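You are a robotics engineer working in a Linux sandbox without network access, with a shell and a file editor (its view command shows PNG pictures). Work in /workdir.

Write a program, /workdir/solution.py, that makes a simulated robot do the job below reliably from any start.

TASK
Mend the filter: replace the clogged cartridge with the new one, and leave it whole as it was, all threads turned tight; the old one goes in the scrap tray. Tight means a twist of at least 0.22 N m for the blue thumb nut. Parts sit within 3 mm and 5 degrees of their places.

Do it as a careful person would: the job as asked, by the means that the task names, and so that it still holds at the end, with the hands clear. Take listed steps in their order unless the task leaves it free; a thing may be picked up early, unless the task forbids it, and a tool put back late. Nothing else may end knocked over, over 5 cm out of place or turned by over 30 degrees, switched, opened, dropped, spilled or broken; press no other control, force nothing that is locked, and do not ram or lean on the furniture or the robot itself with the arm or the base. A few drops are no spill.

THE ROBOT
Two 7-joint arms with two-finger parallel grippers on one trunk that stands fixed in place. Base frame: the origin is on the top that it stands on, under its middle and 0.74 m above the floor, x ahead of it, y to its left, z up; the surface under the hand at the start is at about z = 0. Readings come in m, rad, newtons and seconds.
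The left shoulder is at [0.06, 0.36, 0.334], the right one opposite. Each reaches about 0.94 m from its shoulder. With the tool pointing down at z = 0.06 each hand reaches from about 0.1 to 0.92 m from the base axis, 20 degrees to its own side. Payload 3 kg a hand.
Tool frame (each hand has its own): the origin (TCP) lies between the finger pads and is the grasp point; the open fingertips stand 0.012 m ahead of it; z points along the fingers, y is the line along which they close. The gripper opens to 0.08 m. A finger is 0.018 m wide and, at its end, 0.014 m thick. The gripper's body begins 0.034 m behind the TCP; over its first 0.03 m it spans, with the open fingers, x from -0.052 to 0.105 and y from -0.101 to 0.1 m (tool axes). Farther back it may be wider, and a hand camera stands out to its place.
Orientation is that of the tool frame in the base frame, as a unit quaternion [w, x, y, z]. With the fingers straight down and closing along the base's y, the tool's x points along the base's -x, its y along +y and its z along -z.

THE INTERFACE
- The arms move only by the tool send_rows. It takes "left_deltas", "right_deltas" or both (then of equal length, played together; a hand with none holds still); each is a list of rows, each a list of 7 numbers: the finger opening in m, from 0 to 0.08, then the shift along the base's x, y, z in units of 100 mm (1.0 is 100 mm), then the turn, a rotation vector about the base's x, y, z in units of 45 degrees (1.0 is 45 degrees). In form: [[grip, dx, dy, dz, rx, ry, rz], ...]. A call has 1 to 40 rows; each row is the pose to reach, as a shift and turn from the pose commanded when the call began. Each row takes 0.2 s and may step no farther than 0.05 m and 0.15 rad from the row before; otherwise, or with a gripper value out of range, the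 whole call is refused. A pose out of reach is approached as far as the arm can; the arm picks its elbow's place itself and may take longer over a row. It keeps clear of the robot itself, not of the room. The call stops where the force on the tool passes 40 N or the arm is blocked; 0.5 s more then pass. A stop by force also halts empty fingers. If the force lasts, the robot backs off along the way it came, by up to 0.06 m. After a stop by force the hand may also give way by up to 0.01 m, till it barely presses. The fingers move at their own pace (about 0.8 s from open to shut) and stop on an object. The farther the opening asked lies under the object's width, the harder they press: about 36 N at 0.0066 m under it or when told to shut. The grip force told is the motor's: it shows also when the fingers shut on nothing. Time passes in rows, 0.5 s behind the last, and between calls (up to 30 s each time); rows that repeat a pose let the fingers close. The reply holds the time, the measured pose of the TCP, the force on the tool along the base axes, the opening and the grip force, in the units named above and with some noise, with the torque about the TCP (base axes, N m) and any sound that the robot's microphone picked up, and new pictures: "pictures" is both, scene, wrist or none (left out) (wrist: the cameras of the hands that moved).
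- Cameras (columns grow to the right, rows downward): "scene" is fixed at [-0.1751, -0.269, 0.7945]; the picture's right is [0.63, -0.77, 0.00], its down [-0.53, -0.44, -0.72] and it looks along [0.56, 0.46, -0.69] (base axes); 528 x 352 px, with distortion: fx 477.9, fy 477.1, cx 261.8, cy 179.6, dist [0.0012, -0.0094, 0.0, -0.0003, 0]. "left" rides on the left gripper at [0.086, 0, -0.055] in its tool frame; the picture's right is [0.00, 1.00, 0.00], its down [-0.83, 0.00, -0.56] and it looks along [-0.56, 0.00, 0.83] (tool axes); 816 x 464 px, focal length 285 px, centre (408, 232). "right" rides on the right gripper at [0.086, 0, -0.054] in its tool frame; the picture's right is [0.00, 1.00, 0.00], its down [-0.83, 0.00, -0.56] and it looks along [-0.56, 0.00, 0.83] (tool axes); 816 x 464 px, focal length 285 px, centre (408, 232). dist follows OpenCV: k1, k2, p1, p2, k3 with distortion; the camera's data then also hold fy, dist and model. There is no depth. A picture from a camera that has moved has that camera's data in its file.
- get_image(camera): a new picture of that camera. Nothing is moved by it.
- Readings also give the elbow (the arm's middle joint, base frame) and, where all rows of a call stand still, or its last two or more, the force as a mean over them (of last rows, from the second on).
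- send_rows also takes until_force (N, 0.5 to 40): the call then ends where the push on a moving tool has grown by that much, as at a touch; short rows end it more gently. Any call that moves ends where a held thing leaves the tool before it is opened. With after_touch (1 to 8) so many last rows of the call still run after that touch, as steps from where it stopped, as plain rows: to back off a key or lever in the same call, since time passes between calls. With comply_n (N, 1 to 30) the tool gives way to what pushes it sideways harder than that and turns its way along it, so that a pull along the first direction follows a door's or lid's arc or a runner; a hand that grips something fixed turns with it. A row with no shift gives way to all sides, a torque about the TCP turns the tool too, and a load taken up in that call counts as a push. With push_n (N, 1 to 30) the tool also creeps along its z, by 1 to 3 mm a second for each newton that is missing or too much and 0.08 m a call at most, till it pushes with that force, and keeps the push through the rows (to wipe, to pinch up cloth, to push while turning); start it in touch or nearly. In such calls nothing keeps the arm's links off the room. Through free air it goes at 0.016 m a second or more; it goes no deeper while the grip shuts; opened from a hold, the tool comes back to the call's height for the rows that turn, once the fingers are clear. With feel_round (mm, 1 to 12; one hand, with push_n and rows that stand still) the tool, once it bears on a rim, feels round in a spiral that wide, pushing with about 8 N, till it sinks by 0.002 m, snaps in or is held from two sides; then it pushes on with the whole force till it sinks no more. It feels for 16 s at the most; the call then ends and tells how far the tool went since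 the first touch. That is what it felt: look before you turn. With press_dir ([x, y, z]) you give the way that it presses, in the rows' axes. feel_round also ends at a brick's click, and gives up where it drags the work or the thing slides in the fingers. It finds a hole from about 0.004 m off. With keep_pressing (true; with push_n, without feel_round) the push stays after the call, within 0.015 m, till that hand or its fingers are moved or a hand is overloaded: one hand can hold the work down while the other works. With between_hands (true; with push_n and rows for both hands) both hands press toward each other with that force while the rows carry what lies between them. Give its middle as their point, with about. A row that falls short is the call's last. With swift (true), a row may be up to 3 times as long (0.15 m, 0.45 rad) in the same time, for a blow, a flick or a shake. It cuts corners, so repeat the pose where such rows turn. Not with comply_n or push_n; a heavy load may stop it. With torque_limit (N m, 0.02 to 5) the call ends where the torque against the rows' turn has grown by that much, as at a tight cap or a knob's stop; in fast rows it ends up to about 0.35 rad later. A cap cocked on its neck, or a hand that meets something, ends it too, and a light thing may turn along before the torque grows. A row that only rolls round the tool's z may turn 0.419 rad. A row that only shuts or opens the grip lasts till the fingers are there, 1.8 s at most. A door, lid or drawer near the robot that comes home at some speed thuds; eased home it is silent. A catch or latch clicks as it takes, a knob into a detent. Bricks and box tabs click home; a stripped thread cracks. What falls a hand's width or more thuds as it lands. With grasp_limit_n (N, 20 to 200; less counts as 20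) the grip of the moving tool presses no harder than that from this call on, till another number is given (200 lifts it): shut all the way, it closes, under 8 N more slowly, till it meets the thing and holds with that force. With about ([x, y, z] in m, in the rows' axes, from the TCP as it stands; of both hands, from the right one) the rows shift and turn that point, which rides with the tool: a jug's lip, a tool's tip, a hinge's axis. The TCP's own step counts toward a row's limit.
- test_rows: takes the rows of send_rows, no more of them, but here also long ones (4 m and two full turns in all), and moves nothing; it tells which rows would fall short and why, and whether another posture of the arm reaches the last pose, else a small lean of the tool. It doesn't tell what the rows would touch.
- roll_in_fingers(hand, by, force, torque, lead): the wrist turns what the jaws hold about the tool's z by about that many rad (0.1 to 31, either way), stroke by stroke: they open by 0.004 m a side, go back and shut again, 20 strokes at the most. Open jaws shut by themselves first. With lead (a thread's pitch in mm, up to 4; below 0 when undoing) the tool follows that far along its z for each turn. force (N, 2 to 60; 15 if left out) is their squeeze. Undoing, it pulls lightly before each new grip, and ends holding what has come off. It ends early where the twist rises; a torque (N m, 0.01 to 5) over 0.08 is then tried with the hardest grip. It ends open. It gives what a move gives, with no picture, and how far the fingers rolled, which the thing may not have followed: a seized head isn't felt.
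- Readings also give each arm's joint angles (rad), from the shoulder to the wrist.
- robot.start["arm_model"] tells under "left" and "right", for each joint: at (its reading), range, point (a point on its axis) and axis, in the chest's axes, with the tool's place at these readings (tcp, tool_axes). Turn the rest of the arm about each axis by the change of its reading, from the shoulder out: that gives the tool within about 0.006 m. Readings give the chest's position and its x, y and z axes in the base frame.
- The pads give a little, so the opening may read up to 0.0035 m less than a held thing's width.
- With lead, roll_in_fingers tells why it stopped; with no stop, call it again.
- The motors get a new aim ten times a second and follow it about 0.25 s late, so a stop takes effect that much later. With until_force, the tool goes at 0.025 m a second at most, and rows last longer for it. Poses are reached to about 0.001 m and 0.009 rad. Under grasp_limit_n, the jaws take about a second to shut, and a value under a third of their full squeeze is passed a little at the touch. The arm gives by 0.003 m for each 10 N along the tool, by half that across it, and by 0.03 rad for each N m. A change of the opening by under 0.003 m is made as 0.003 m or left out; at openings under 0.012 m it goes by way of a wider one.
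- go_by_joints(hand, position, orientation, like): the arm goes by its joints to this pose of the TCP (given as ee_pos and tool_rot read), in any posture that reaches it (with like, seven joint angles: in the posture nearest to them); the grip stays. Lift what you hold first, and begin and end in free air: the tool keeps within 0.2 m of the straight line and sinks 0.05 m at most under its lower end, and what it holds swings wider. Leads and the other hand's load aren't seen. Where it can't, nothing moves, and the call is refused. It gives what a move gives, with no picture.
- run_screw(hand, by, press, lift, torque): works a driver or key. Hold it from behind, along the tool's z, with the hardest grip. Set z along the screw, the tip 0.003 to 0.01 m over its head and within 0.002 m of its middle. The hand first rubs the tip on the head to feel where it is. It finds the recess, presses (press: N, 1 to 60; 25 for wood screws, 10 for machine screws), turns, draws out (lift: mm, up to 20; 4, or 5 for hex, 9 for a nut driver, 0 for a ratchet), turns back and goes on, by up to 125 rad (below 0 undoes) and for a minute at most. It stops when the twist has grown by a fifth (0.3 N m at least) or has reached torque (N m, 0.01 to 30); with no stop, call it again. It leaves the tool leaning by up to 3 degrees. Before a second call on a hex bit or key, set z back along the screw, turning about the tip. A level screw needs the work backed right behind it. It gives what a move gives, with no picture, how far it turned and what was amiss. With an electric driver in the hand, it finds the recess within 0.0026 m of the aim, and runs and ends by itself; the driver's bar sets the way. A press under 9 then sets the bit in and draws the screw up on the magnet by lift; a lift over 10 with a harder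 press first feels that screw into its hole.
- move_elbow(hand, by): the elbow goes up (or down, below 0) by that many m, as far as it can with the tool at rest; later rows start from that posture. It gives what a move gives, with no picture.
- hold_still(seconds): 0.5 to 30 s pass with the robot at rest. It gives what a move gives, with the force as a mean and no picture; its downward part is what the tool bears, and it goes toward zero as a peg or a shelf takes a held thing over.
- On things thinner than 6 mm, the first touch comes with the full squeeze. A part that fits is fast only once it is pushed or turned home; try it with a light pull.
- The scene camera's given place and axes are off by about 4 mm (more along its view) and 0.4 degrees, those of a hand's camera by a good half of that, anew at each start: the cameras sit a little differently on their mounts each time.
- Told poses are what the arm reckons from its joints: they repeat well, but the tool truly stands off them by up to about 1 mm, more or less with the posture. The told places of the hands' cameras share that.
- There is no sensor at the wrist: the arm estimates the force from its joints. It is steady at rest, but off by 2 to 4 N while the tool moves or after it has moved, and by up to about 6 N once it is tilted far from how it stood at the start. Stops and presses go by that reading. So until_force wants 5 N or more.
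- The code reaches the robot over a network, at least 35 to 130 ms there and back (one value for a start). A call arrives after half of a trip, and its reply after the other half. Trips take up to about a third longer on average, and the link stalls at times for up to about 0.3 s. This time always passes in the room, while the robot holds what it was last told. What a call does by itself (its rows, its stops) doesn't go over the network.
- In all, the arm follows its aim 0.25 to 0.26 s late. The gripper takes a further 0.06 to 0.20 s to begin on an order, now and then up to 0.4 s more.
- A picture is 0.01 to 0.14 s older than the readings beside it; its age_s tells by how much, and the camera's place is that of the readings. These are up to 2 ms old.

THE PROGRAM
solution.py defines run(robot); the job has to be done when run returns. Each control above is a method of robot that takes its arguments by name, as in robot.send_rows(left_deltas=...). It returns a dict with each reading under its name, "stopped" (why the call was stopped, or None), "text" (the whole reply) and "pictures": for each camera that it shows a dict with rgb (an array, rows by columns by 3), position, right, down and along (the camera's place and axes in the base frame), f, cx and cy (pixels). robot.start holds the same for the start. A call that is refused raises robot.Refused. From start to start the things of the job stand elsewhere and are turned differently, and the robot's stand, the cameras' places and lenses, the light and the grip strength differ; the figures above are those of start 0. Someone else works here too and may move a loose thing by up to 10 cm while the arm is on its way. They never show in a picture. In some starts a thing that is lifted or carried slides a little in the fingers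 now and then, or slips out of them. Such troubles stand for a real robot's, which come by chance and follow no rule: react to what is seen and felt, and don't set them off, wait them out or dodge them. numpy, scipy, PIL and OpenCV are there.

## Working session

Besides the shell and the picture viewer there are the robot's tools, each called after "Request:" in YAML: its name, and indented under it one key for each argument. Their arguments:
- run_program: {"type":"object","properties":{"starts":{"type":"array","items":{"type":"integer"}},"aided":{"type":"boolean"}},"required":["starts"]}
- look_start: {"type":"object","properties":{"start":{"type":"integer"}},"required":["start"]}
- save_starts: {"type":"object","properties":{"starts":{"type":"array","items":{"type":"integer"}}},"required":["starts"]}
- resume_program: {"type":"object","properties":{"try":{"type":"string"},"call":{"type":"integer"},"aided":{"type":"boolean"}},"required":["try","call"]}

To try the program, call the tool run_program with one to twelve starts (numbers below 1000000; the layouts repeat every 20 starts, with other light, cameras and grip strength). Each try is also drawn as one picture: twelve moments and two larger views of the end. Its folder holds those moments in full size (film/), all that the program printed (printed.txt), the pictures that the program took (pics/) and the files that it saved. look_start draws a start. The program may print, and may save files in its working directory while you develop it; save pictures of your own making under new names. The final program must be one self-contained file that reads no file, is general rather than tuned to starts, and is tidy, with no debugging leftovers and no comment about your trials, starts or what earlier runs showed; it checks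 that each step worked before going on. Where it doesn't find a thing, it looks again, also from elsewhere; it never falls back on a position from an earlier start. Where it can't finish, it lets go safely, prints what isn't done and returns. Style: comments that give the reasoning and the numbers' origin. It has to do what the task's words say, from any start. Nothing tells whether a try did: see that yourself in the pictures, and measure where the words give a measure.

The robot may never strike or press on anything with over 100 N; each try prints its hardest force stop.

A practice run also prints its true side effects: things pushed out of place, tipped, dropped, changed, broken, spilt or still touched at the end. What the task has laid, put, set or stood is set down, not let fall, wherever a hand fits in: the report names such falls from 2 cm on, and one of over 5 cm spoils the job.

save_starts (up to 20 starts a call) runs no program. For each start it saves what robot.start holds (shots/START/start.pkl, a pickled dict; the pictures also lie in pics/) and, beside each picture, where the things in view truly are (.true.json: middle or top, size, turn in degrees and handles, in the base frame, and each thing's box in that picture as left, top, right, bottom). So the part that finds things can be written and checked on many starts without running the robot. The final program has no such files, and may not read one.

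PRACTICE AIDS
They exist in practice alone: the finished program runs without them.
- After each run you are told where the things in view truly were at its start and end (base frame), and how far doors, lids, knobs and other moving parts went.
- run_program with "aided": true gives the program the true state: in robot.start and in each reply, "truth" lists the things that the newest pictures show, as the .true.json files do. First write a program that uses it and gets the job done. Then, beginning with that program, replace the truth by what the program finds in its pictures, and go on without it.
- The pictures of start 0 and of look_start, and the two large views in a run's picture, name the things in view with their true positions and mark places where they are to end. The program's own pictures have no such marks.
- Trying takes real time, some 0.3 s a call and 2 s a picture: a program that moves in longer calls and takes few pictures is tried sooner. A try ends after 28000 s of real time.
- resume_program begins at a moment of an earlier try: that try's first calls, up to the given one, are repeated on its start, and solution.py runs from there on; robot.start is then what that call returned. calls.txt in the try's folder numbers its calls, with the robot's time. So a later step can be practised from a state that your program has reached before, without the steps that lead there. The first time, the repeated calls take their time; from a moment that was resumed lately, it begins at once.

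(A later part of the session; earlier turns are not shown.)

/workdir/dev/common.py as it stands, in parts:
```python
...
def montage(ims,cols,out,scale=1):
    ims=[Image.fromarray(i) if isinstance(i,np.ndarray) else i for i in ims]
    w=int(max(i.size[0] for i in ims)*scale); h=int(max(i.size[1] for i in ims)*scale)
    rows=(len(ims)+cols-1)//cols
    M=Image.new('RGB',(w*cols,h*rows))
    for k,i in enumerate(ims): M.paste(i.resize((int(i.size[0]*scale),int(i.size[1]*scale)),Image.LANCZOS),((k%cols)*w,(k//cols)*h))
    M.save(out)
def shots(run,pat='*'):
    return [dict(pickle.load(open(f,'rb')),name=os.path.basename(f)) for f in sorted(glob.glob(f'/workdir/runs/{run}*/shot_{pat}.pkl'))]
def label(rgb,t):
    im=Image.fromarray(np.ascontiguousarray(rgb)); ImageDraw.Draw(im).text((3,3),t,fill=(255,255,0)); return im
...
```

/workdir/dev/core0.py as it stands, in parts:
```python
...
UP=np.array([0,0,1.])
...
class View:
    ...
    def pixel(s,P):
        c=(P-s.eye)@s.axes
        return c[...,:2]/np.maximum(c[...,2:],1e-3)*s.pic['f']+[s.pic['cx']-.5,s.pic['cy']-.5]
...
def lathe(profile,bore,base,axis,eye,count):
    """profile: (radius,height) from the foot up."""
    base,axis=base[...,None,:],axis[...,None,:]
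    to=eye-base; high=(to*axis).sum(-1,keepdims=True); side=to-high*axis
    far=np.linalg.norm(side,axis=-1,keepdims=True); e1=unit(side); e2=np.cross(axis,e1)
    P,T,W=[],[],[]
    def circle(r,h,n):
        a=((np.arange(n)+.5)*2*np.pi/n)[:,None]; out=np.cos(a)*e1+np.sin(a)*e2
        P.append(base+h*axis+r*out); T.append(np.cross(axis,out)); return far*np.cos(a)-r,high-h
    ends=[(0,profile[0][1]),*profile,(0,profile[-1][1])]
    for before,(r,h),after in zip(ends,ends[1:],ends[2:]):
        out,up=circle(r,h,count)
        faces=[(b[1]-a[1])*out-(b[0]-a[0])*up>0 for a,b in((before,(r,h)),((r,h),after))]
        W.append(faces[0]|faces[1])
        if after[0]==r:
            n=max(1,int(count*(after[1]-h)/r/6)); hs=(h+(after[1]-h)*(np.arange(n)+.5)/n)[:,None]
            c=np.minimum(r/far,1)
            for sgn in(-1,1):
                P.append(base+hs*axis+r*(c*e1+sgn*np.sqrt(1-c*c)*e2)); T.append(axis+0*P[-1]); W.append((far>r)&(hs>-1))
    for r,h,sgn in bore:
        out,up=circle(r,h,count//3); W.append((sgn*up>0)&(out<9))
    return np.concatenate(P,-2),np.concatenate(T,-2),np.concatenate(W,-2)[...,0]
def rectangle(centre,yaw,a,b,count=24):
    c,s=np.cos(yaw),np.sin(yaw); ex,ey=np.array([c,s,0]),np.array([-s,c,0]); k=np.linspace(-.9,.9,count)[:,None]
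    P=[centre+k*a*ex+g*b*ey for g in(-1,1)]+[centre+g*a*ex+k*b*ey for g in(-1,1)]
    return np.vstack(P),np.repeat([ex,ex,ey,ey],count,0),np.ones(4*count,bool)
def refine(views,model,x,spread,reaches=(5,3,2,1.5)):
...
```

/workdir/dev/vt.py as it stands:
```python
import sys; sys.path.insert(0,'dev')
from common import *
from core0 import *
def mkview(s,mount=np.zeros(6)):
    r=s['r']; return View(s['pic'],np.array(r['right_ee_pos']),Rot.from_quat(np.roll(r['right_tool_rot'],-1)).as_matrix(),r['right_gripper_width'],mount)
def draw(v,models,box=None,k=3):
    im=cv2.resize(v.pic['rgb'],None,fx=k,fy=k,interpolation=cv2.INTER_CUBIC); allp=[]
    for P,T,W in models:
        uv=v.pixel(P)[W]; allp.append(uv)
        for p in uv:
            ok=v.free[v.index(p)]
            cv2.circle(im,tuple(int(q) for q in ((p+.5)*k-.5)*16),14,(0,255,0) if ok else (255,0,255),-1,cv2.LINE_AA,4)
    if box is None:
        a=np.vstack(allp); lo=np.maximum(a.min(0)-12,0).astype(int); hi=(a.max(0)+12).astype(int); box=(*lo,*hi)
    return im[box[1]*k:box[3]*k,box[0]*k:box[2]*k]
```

View /workdir/dev/a.png

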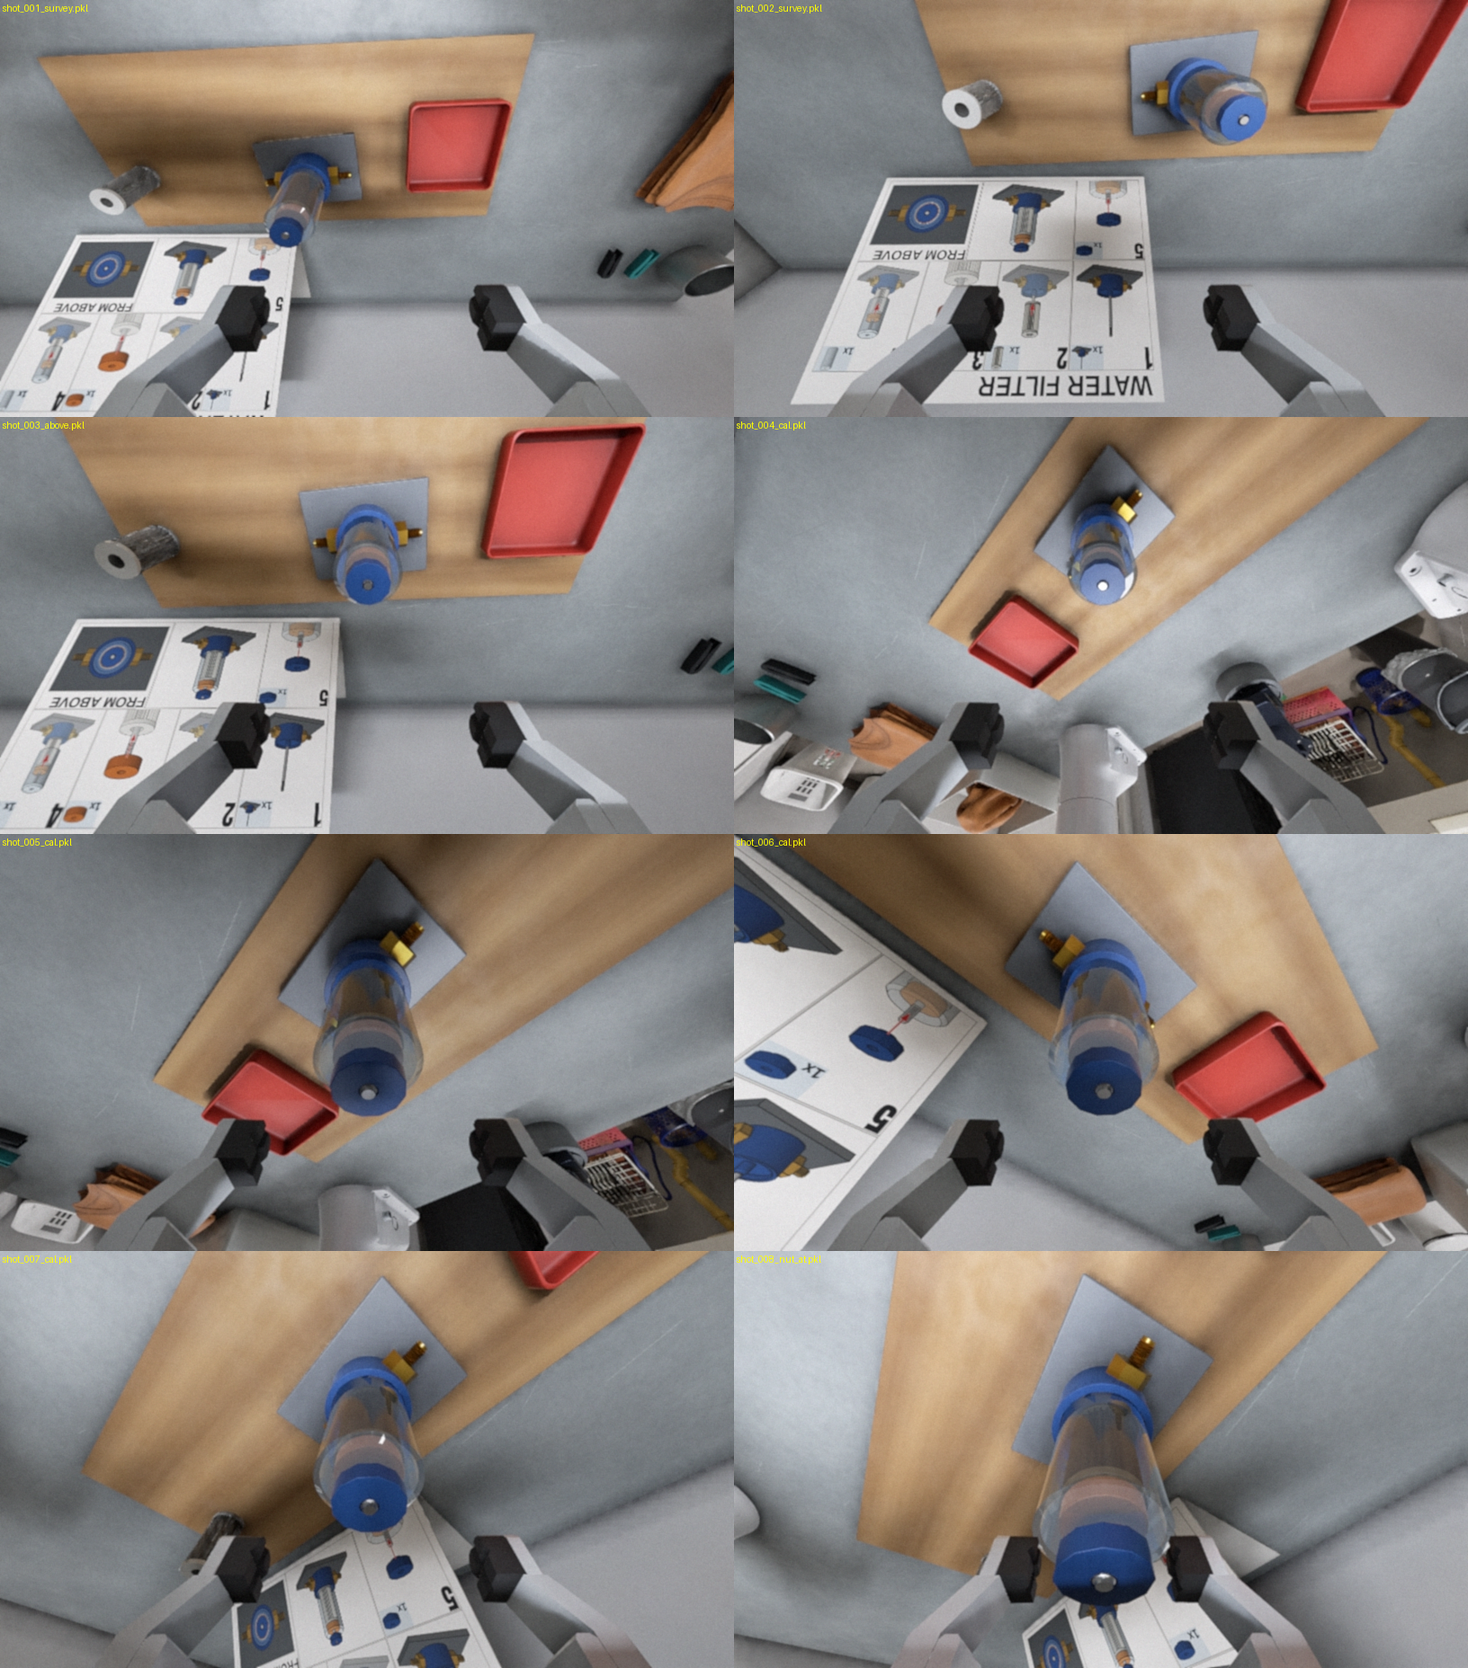

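```bash
cd /workdir; python -c "
import sys; sys.path.insert(0,'dev')
from common import *
S=shots('011_start6')
I=[8,10,13,15,18,20,23,25,26,27,28,31,33,34,35,38,41,42,45,48,49]
montage([label(S[i]['pic']['rgb'][0:464,160:656],S[i]['name']) for i in I[:12]],4,'dev/a.png',.9)
montage([label(S[i]['pic']['rgb'][0:464,160:656],S[i]['name']) for i in I[12:]+[52,54,55]],4,'dev/b.png',.9)
"
```

```text
(no output)
```

View /workdir/dev/a.png

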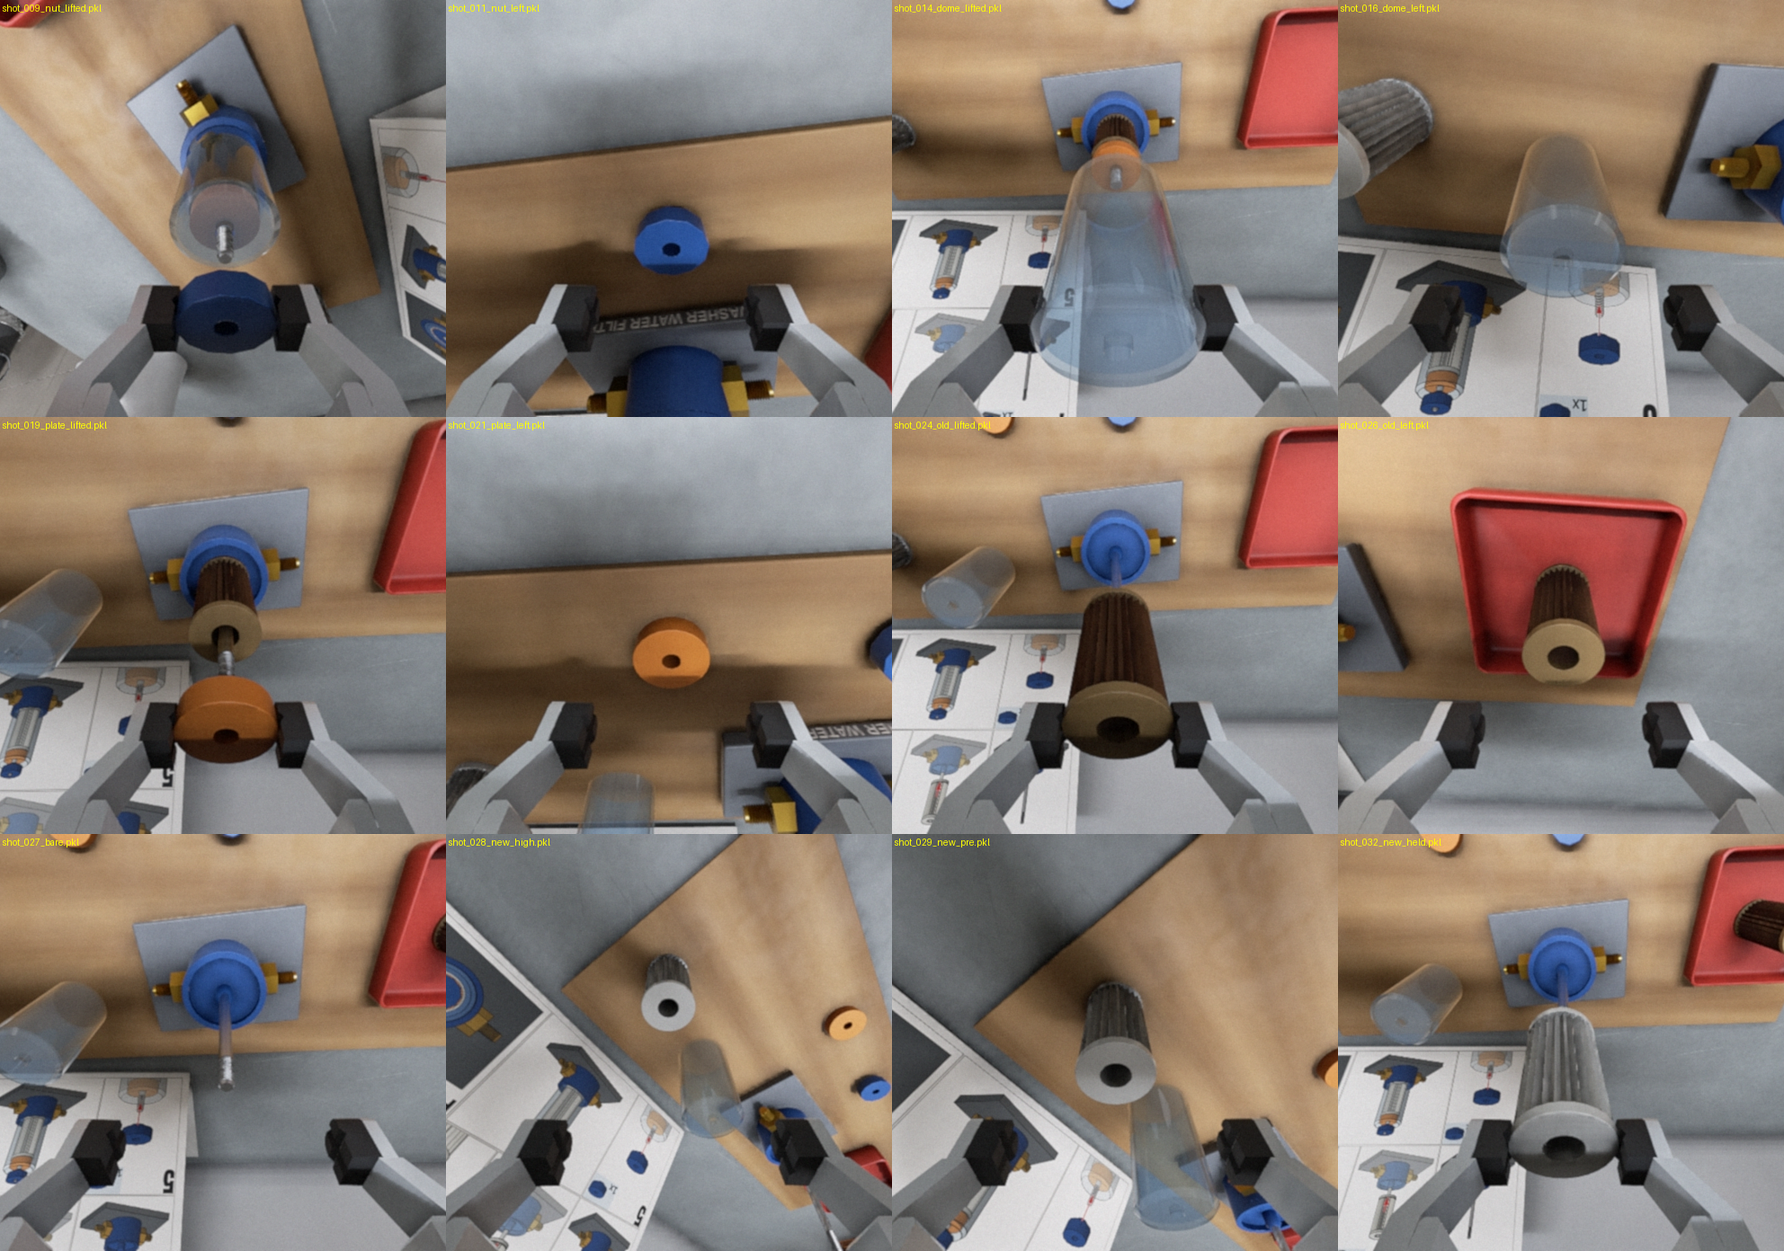

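View /workdir/dev/b.png

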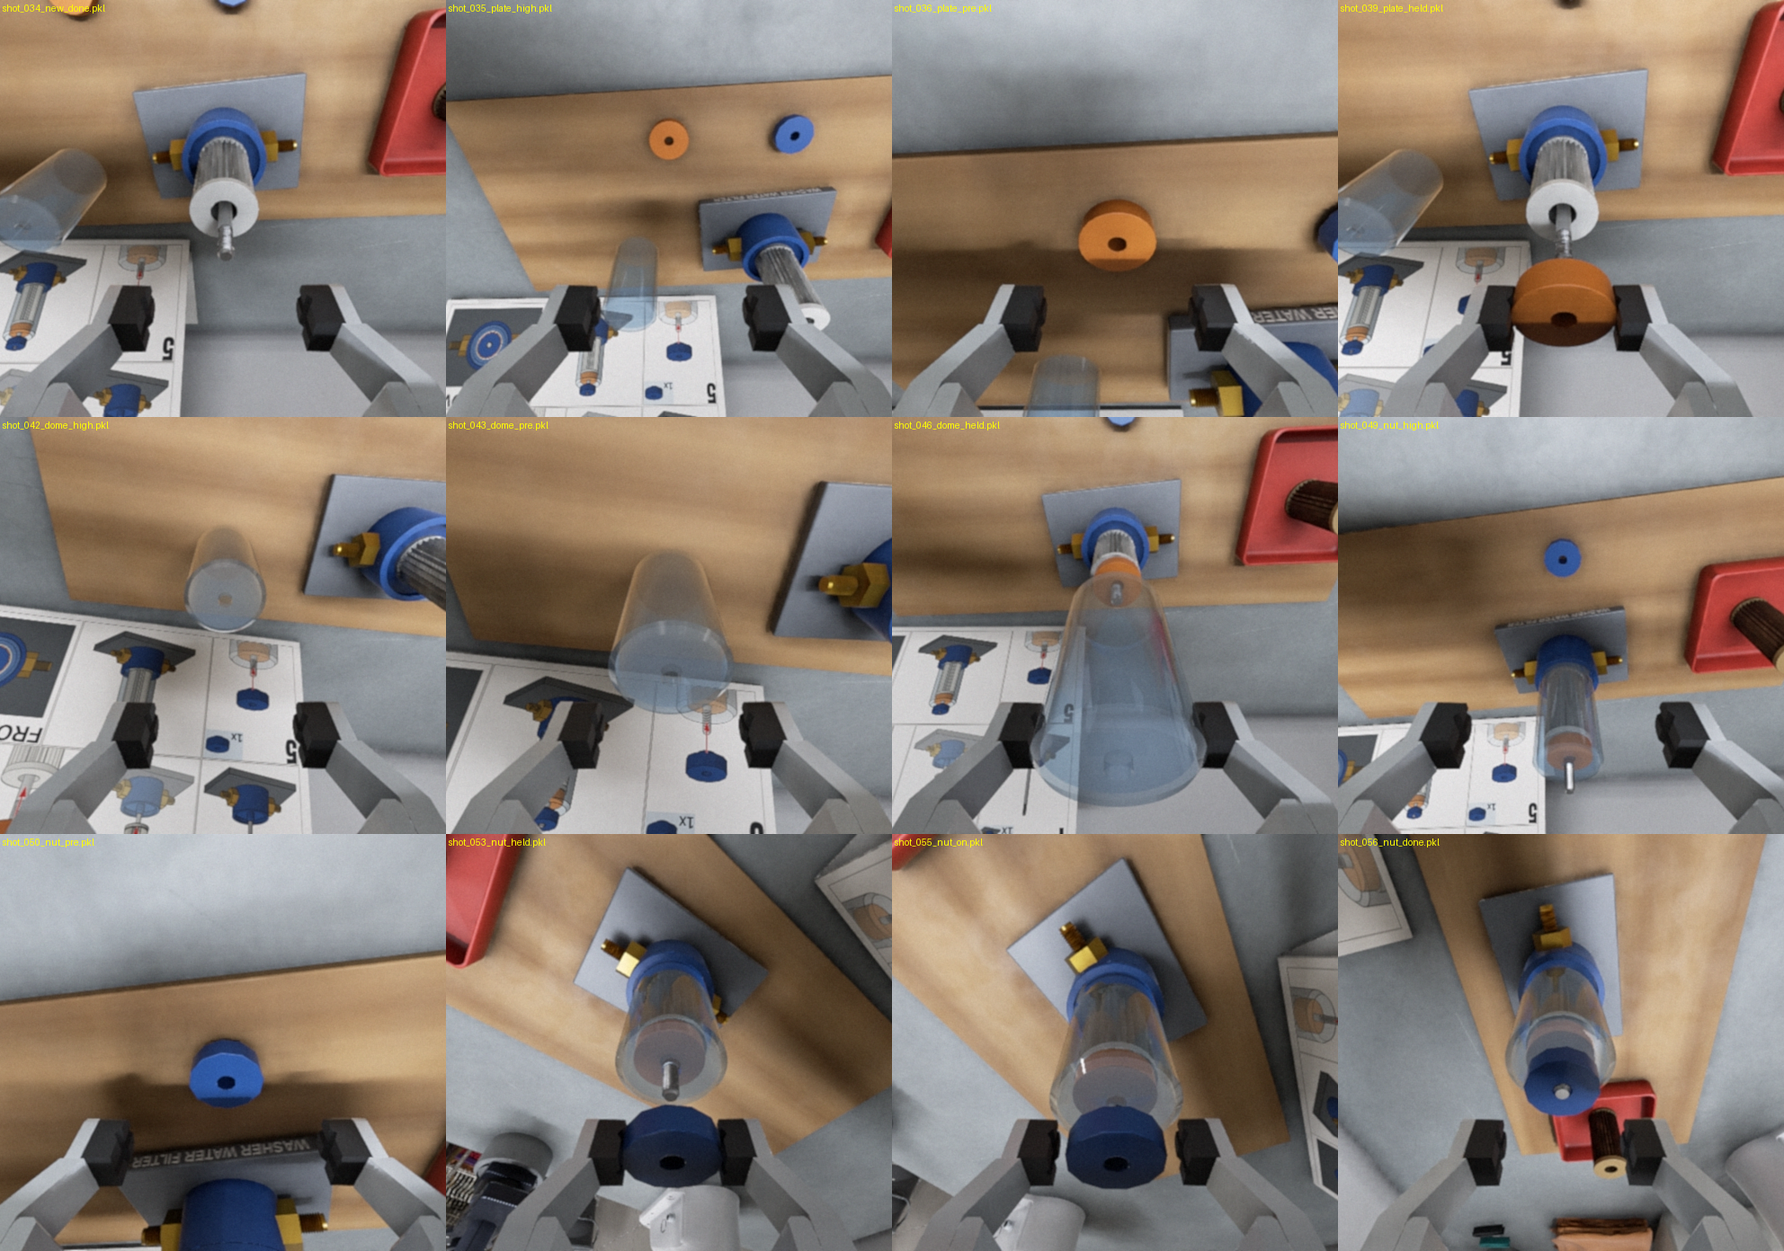

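```bash
cd /workdir; cat > dev/v3.py <<'E'
from vt import *
def cal(run):
    S=shots(run); V=[mkview(s) for s in S[:8]]; t=S[2]['truth']['head']; h=t['centre']
    def model(x,v):
        if not hasattr(v,'a0'): v.a0=np.column_stack([v.pic[k] for k in('right','down','along')])
        v.eye=np.array(v.pic['position'])+v.a0@x[:3]; v.axes=v.a0@Rot.from_rotvec(x[3:6]).as_matrix()
        c=np.array([x[6],x[7],0])
        m=[lathe([(.0174,.162),(.0174,.172)],[],c,UP,v.eye,60),rectangle(c+UP*.0225,x[8],.0749,.055),lathe([(.0349,.0225),(.0349,.065)],[],c,UP,v.eye,48)]
        return [np.concatenate(k) for k in zip(*m)]
    x=[0]*6+[h[0],h[1],np.radians(t['yaw'])]
    x,q=refine(V,model,x,[.003]*3+[.006]*3+[.001,.001,.02],(12,9,7,5,4,3,2,1.5,1.5))
    return S,x
if __name__=='__main__':
    S,x=cal('011_start6'); D={s['name'][9:-4]:s for s in S}
    def crop(tag,name,m=14):
        s=D[tag]; v=mkview(s,x[:6]); t=s['truth'][name]; c=np.array(t['centre']); r=t['size'][0]/2; h=t['size'][2]
        P,T,W=lathe([(r,0),(r,h)],[],c-UP*h/2,UP,v.eye,24)
        uv=v.pixel(P); lo=np.maximum(uv.min(0)-m,0).astype(int); hi=(uv.max(0)+m).astype(int)
        k=int(440/max(hi-lo)); im=draw(v,[(P,T,W)],(*lo,*hi),k).astype(float)
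        return label(np.clip((im/im.max())**.7*255,0,255).astype(np.uint8),tag)
    montage([crop(*a) for a in [('nut_left','nut'),('nut_held','nut'),('plate_pre','plate'),('plate_held','plate'),('new_pre','new'),('old_left','old'),('dome_pre','dome'),('dome_high','dome')]],4,'dev/a.png')
    print({k:(v['size']) for k,v in D['dome_high']['truth'].items()})
E
python dev/v3.py
```

```text
{'head': [0.15, 0.11, 0.165], 'new': [0.041, 0.041, 0.078], 'plate': [0.038, 0.038, 0.012], 'dome': [0.058, 0.058, 0.097], 'nut': [0.036, 0.036, 0.016], 'old': [0.041, 0.041, 0.078], 'tray': [0.13, 0.13, 0.03], 'board': [0.62, 0.27, 0.009]}
```

View /workdir/dev/a.png

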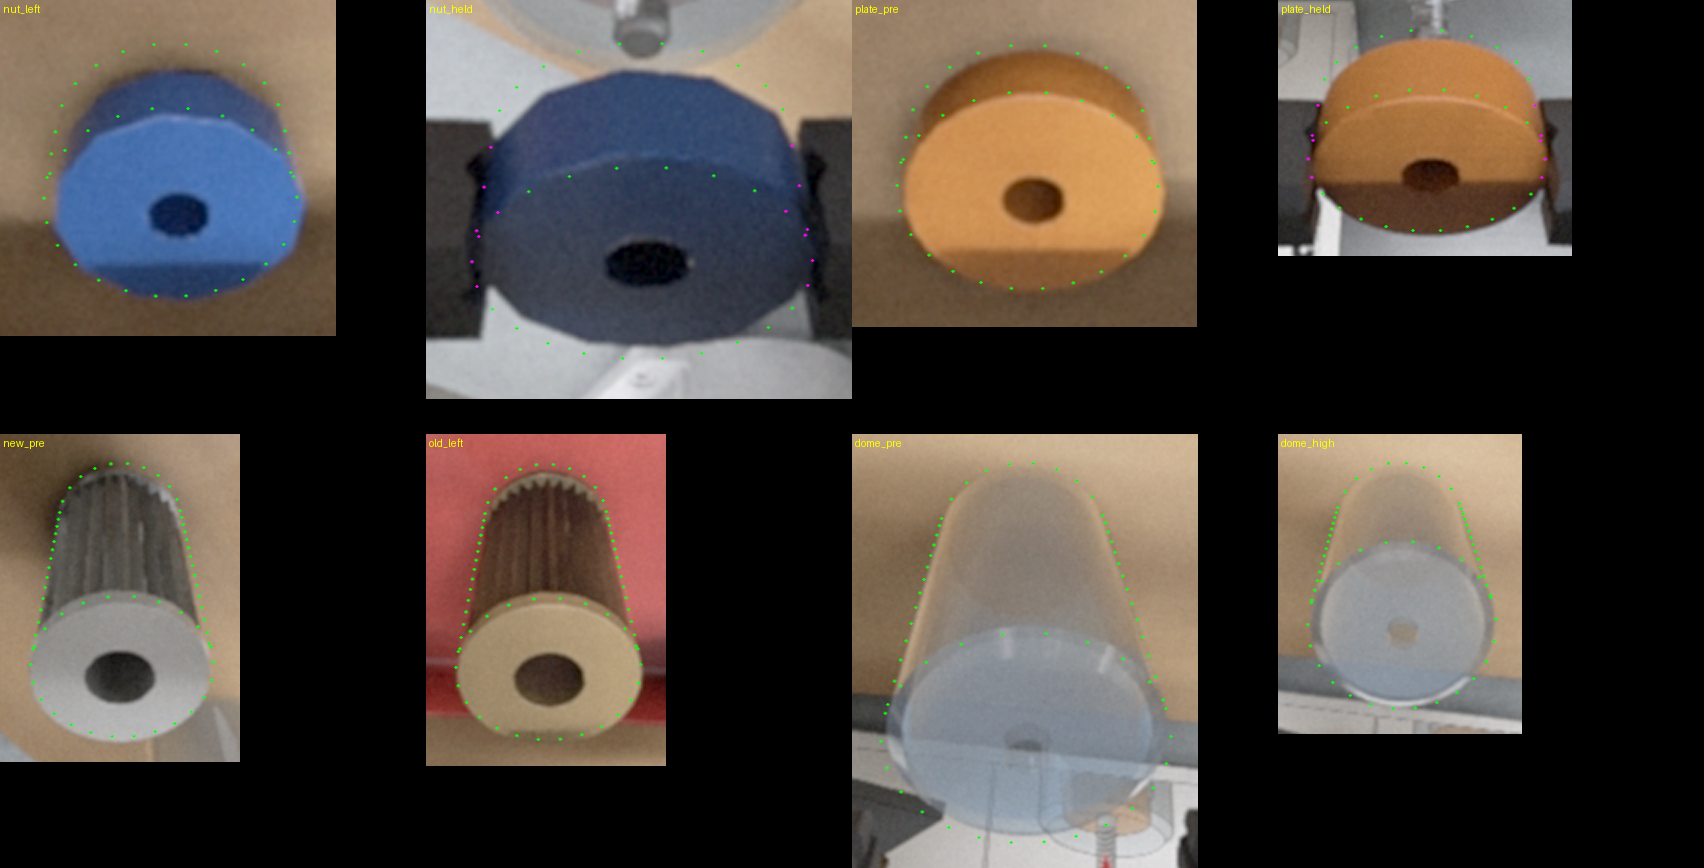

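```bash
cd /workdir; cat > dev/v4.py <<'E'
from v3 import *
import pickle
C={}
for run in ('011_start6','011_start13','011_start3','011_start11','010_start0','010_start7','011_start9','011_start10','011_start5','011_start4'):
    S,x=cal(run); C[run]=x; D={s['name'][9:-4]:s for s in S}
    if run in('011_start9','011_start10','011_start5','011_start4'): continue
    print(run,np.round(x[:3]*1000,1),np.round(np.degrees(x[3:6]),2),'head err',np.round((x[6:8]-S[2]['truth']['head']['centre'][:2])*1000,1))
    for name,tags,H,mk,d0 in [
      ('nut',['nut_high','nut_pre','nut_at'],.016,lambda d:([(d[0],d[1]),(d[0],.016)],[(d[2],.016,1)]),[.0174,.004,.004]),
      ('plate',['plate_high','plate_pre','plate_at'],.012,lambda d:([(d[0],d[1]),(d[0],.012)],[(d[2],.012,1)]),[.019,.001,.0045]),
      ('new',['new_high','new_pre','new_at'],.078,lambda d:([(d[0],d[1]),(d[0],.078)],[(d[2],.078,1)]),[.0205,.075,.008]),
      ('new',['new_high','new_pre','new_at'],.078,lambda d:([(d[0],d[1]),(d[0],.075)],[(d[2],.078,1)]),[.0195,.0,.008]),
      ('dome',['dome_high','dome_pre','dome_at'],.097,lambda d:([(d[0],0),(d[0],d[1]),(d[2],.097)],[(d[3],.097,1)]),[.028,.094,.025,.0045])]:
        if not all(t in D for t in tags): continue
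        V=[mkview(D[t],x[:6]) for t in tags]; c=D[tags[1]]['truth'][name]['centre']
        f=lambda y,v:lathe(*mk(y[3:]),y[:3],UP,v.eye,60)
        y,q=refine(V,f,[c[0],c[1],.009,*d0],[.002,.002,.001]+[.001]*len(d0),(5,4,3,2,1.5,1.5))
        print('  ',name,'err',np.round((y[:3]-[c[0],c[1],.009])*1000,1),'dims',np.round(y[3:]*1000,1),round(q,2))
pickle.dump(C,open('dev/cal.pkl','wb'))
E
python dev/v4.py
```

```text
011_start6 [-0.7 -0.1  2. ] [0.23 0.01 0.18] head err [0.9 0.7]
   nut err [0.6 1.  0.6] dims [17.6  2.9  3.8] 0.61
   plate err [0.3 0.9 0.4] dims [19.   1.3  4.2] 0.78
   new err [1.3 0.8 0.3] dims [20.5 73.3  7.6] 0.71
   new err [ 1.1  0.1 -1.5] dims [19.8  1.4  7.5] 0.52
   dome err [1.  0.3 1. ] dims [29.  93.1 24.9  4.7] 0.51
011_start13 [-0.1  0.9  2.2] [-0.06 -0.04  0.1 ] head err [ 0.9 -0.1]
   nut err [-0.   0.5  1.2] dims [17.6  5.4  3.9] 0.72
   plate err [0.7 0.1 0.4] dims [19.2  1.1  4.4] 0.79
   new err [0.4 1.1 1.2] dims [20.7 73.8  7.7] 0.71
   new err [ 1.7  1.  -1.5] dims [20.6  0.7  7.6] 0.62
   dome err [0.3 0.2 0.8] dims [29.3 92.9 25.2  4.7] 0.51
011_start3 [-0.4 -0.8 -6. ] [ 0.24 -0.28  0.07] head err [-0.9  0.7]
   nut err [-0.9  0.7  0.2] dims [17.6  5.5  4.2] 0.8Traceback (most recent call last):
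  File "/workdir/dev/v4.py", line 17, in <module>
    y,q=refine(V,f,[c[0],c[1],.009,*d0],[.002,.002,.001]+[.001]*len(d0),(5,4,3,2,1.5,1.5))
        ~~~~~~^^^^^^^^^^^^^^^^^^^^^^^^^^^^^^^^^^^^^^^^^^^^^^^^^^^^^^^^^^^^^^^^^^^^^^^^^^^^
  File "/workdir/dev/core0.py", line 85, in refine
    J=np.stack([((v.pixel(model(x+e*1e-2,v)[0])-uv)*n).sum(1)[W]*100 for e in np.diag(spread)],1)
                  ~~~~~~~~~~~~~~~~~~~~~~~~~~~~~^~~
ValueError: operands could not be broadcast together with shapes (150,2) (152,2) 
```

```bash
cd /workdir; sed -i 's/n=max(1,int(count\*(after\[1\]-h)\/r\/6));/n=count\/\/2 if after[1]-h>.03 else max(1,count\/\/12);/' dev/core0.py; python dev/v4.py
```

```text
011_start6 [-0.7 -0.1  2. ] [0.24 0.   0.19] head err [0.9 0.7]
   nut err [0.5 1.  0.6] dims [17.6  2.9  3.8] 0.61
   plate err [0.3 0.9 0.4] dims [19.   1.3  4.2] 0.78
   new err [1.3 0.8 0.3] dims [20.5 73.3  7.6] 0.71
   new err [ 1.1  0.1 -1.5] dims [19.8  1.4  7.5] 0.51
   dome err [1.  0.3 1. ] dims [29.  93.1 24.8  4.7] 0.5
011_start13 [-0.1  0.9  2.2] [-0.05 -0.03  0.09] head err [ 0.9 -0. ]
   nut err [-0.   0.6  1.2] dims [17.6  5.4  3.9] 0.72
   plate err [0.7 0.1 0.4] dims [19.2  1.1  4.4] 0.79
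   new err [0.4 1.2 1.2] dims [20.7 73.7  7.7] 0.71
   new err [ 1.7  1.  -1.5] dims [20.6  0.7  7.5] 0.62
   dome err [0.3 0.2 0.8] dims [29.3 92.9 25.2  4.7] 0.51
011_start3 [-0.4 -0.8 -6. ] [ 0.24 -0.29  0.07] head err [-0.9  0.7]
   nut err [-0.9  0.7  0.2] dims [17.6  5.5  4.2] 0.8
   plate err [-1.2  0.7  0.1] dims [18.9  0.6  4.6] 0.89
   new err [-1.2  0.2  0.5] dims [20.3 73.4  7.9] 0.81
   new err [-1.1  0.3  0.4] dims [20.1  0.3  7.9] 0.55
   dome err [-1.9 -0.6  0.3] dims [27.3 92.8 26.6  4.4] 0.46
011_start11 [ 0.8 -0.4 -2. ] [ 0.13  0.16 -0.24] head err [0.6 0.3]
   nut err [0.8 0.4 1.2] dims [17.6  5.5  4.1] 0.75
   plate err [0.6 0.3 0.4] dims [18.9  0.4  4.4] 0.85
   new err [1.2 0.  0.8] dims [20.5 73.6  7.8] 0.79
   new err [ 1.9  0.1 -1.4] dims [20.4  1.4  7.8] 0.63
   dome err [1.4 0.1 0.8] dims [29.1 93.  25.1  4.7] 0.61
010_start0 [ 2.  -2.8 -0.4] [-0.13 -0.12 -0.11] head err [0.  1.5]
   nut err [-0.9  1.3  0.5] dims [17.6  5.3  3.9] 0.71
   plate err [-0.1  1.2  0. ] dims [19.1  1.3  4.3] 0.81
   new err [-0.3  1.2  0. ] dims [20.7 73.6  7.5] 0.74
   new err [-0.5  0.8  0.5] dims [20.2  0.2  7.6] 0.52
   dome err [0.6 1.  0.6] dims [29.3 92.9 25.2  4.8] 0.51
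010_start7 [ 0.7 -0.7 -5.7] [ 0.04  0.04 -0.02] head err [0.3 1. ]
   nut err [0.1 0.4 0.8] dims [17.6  3.   3.7] 0.65
   plate err [0.4 0.8 0.4] dims [19.   0.7  4.2] 0.8
   new err [ 0.9  1.4 -0.3] dims [20.7 74.   7.8] 0.86
   new err [ 1.   1.4 -0.3] dims [20.5  0.6  7.8] 0.68
   dome err [0.4 0.5 1.1] dims [28.9 92.9 25.   4.7] 0.59
```

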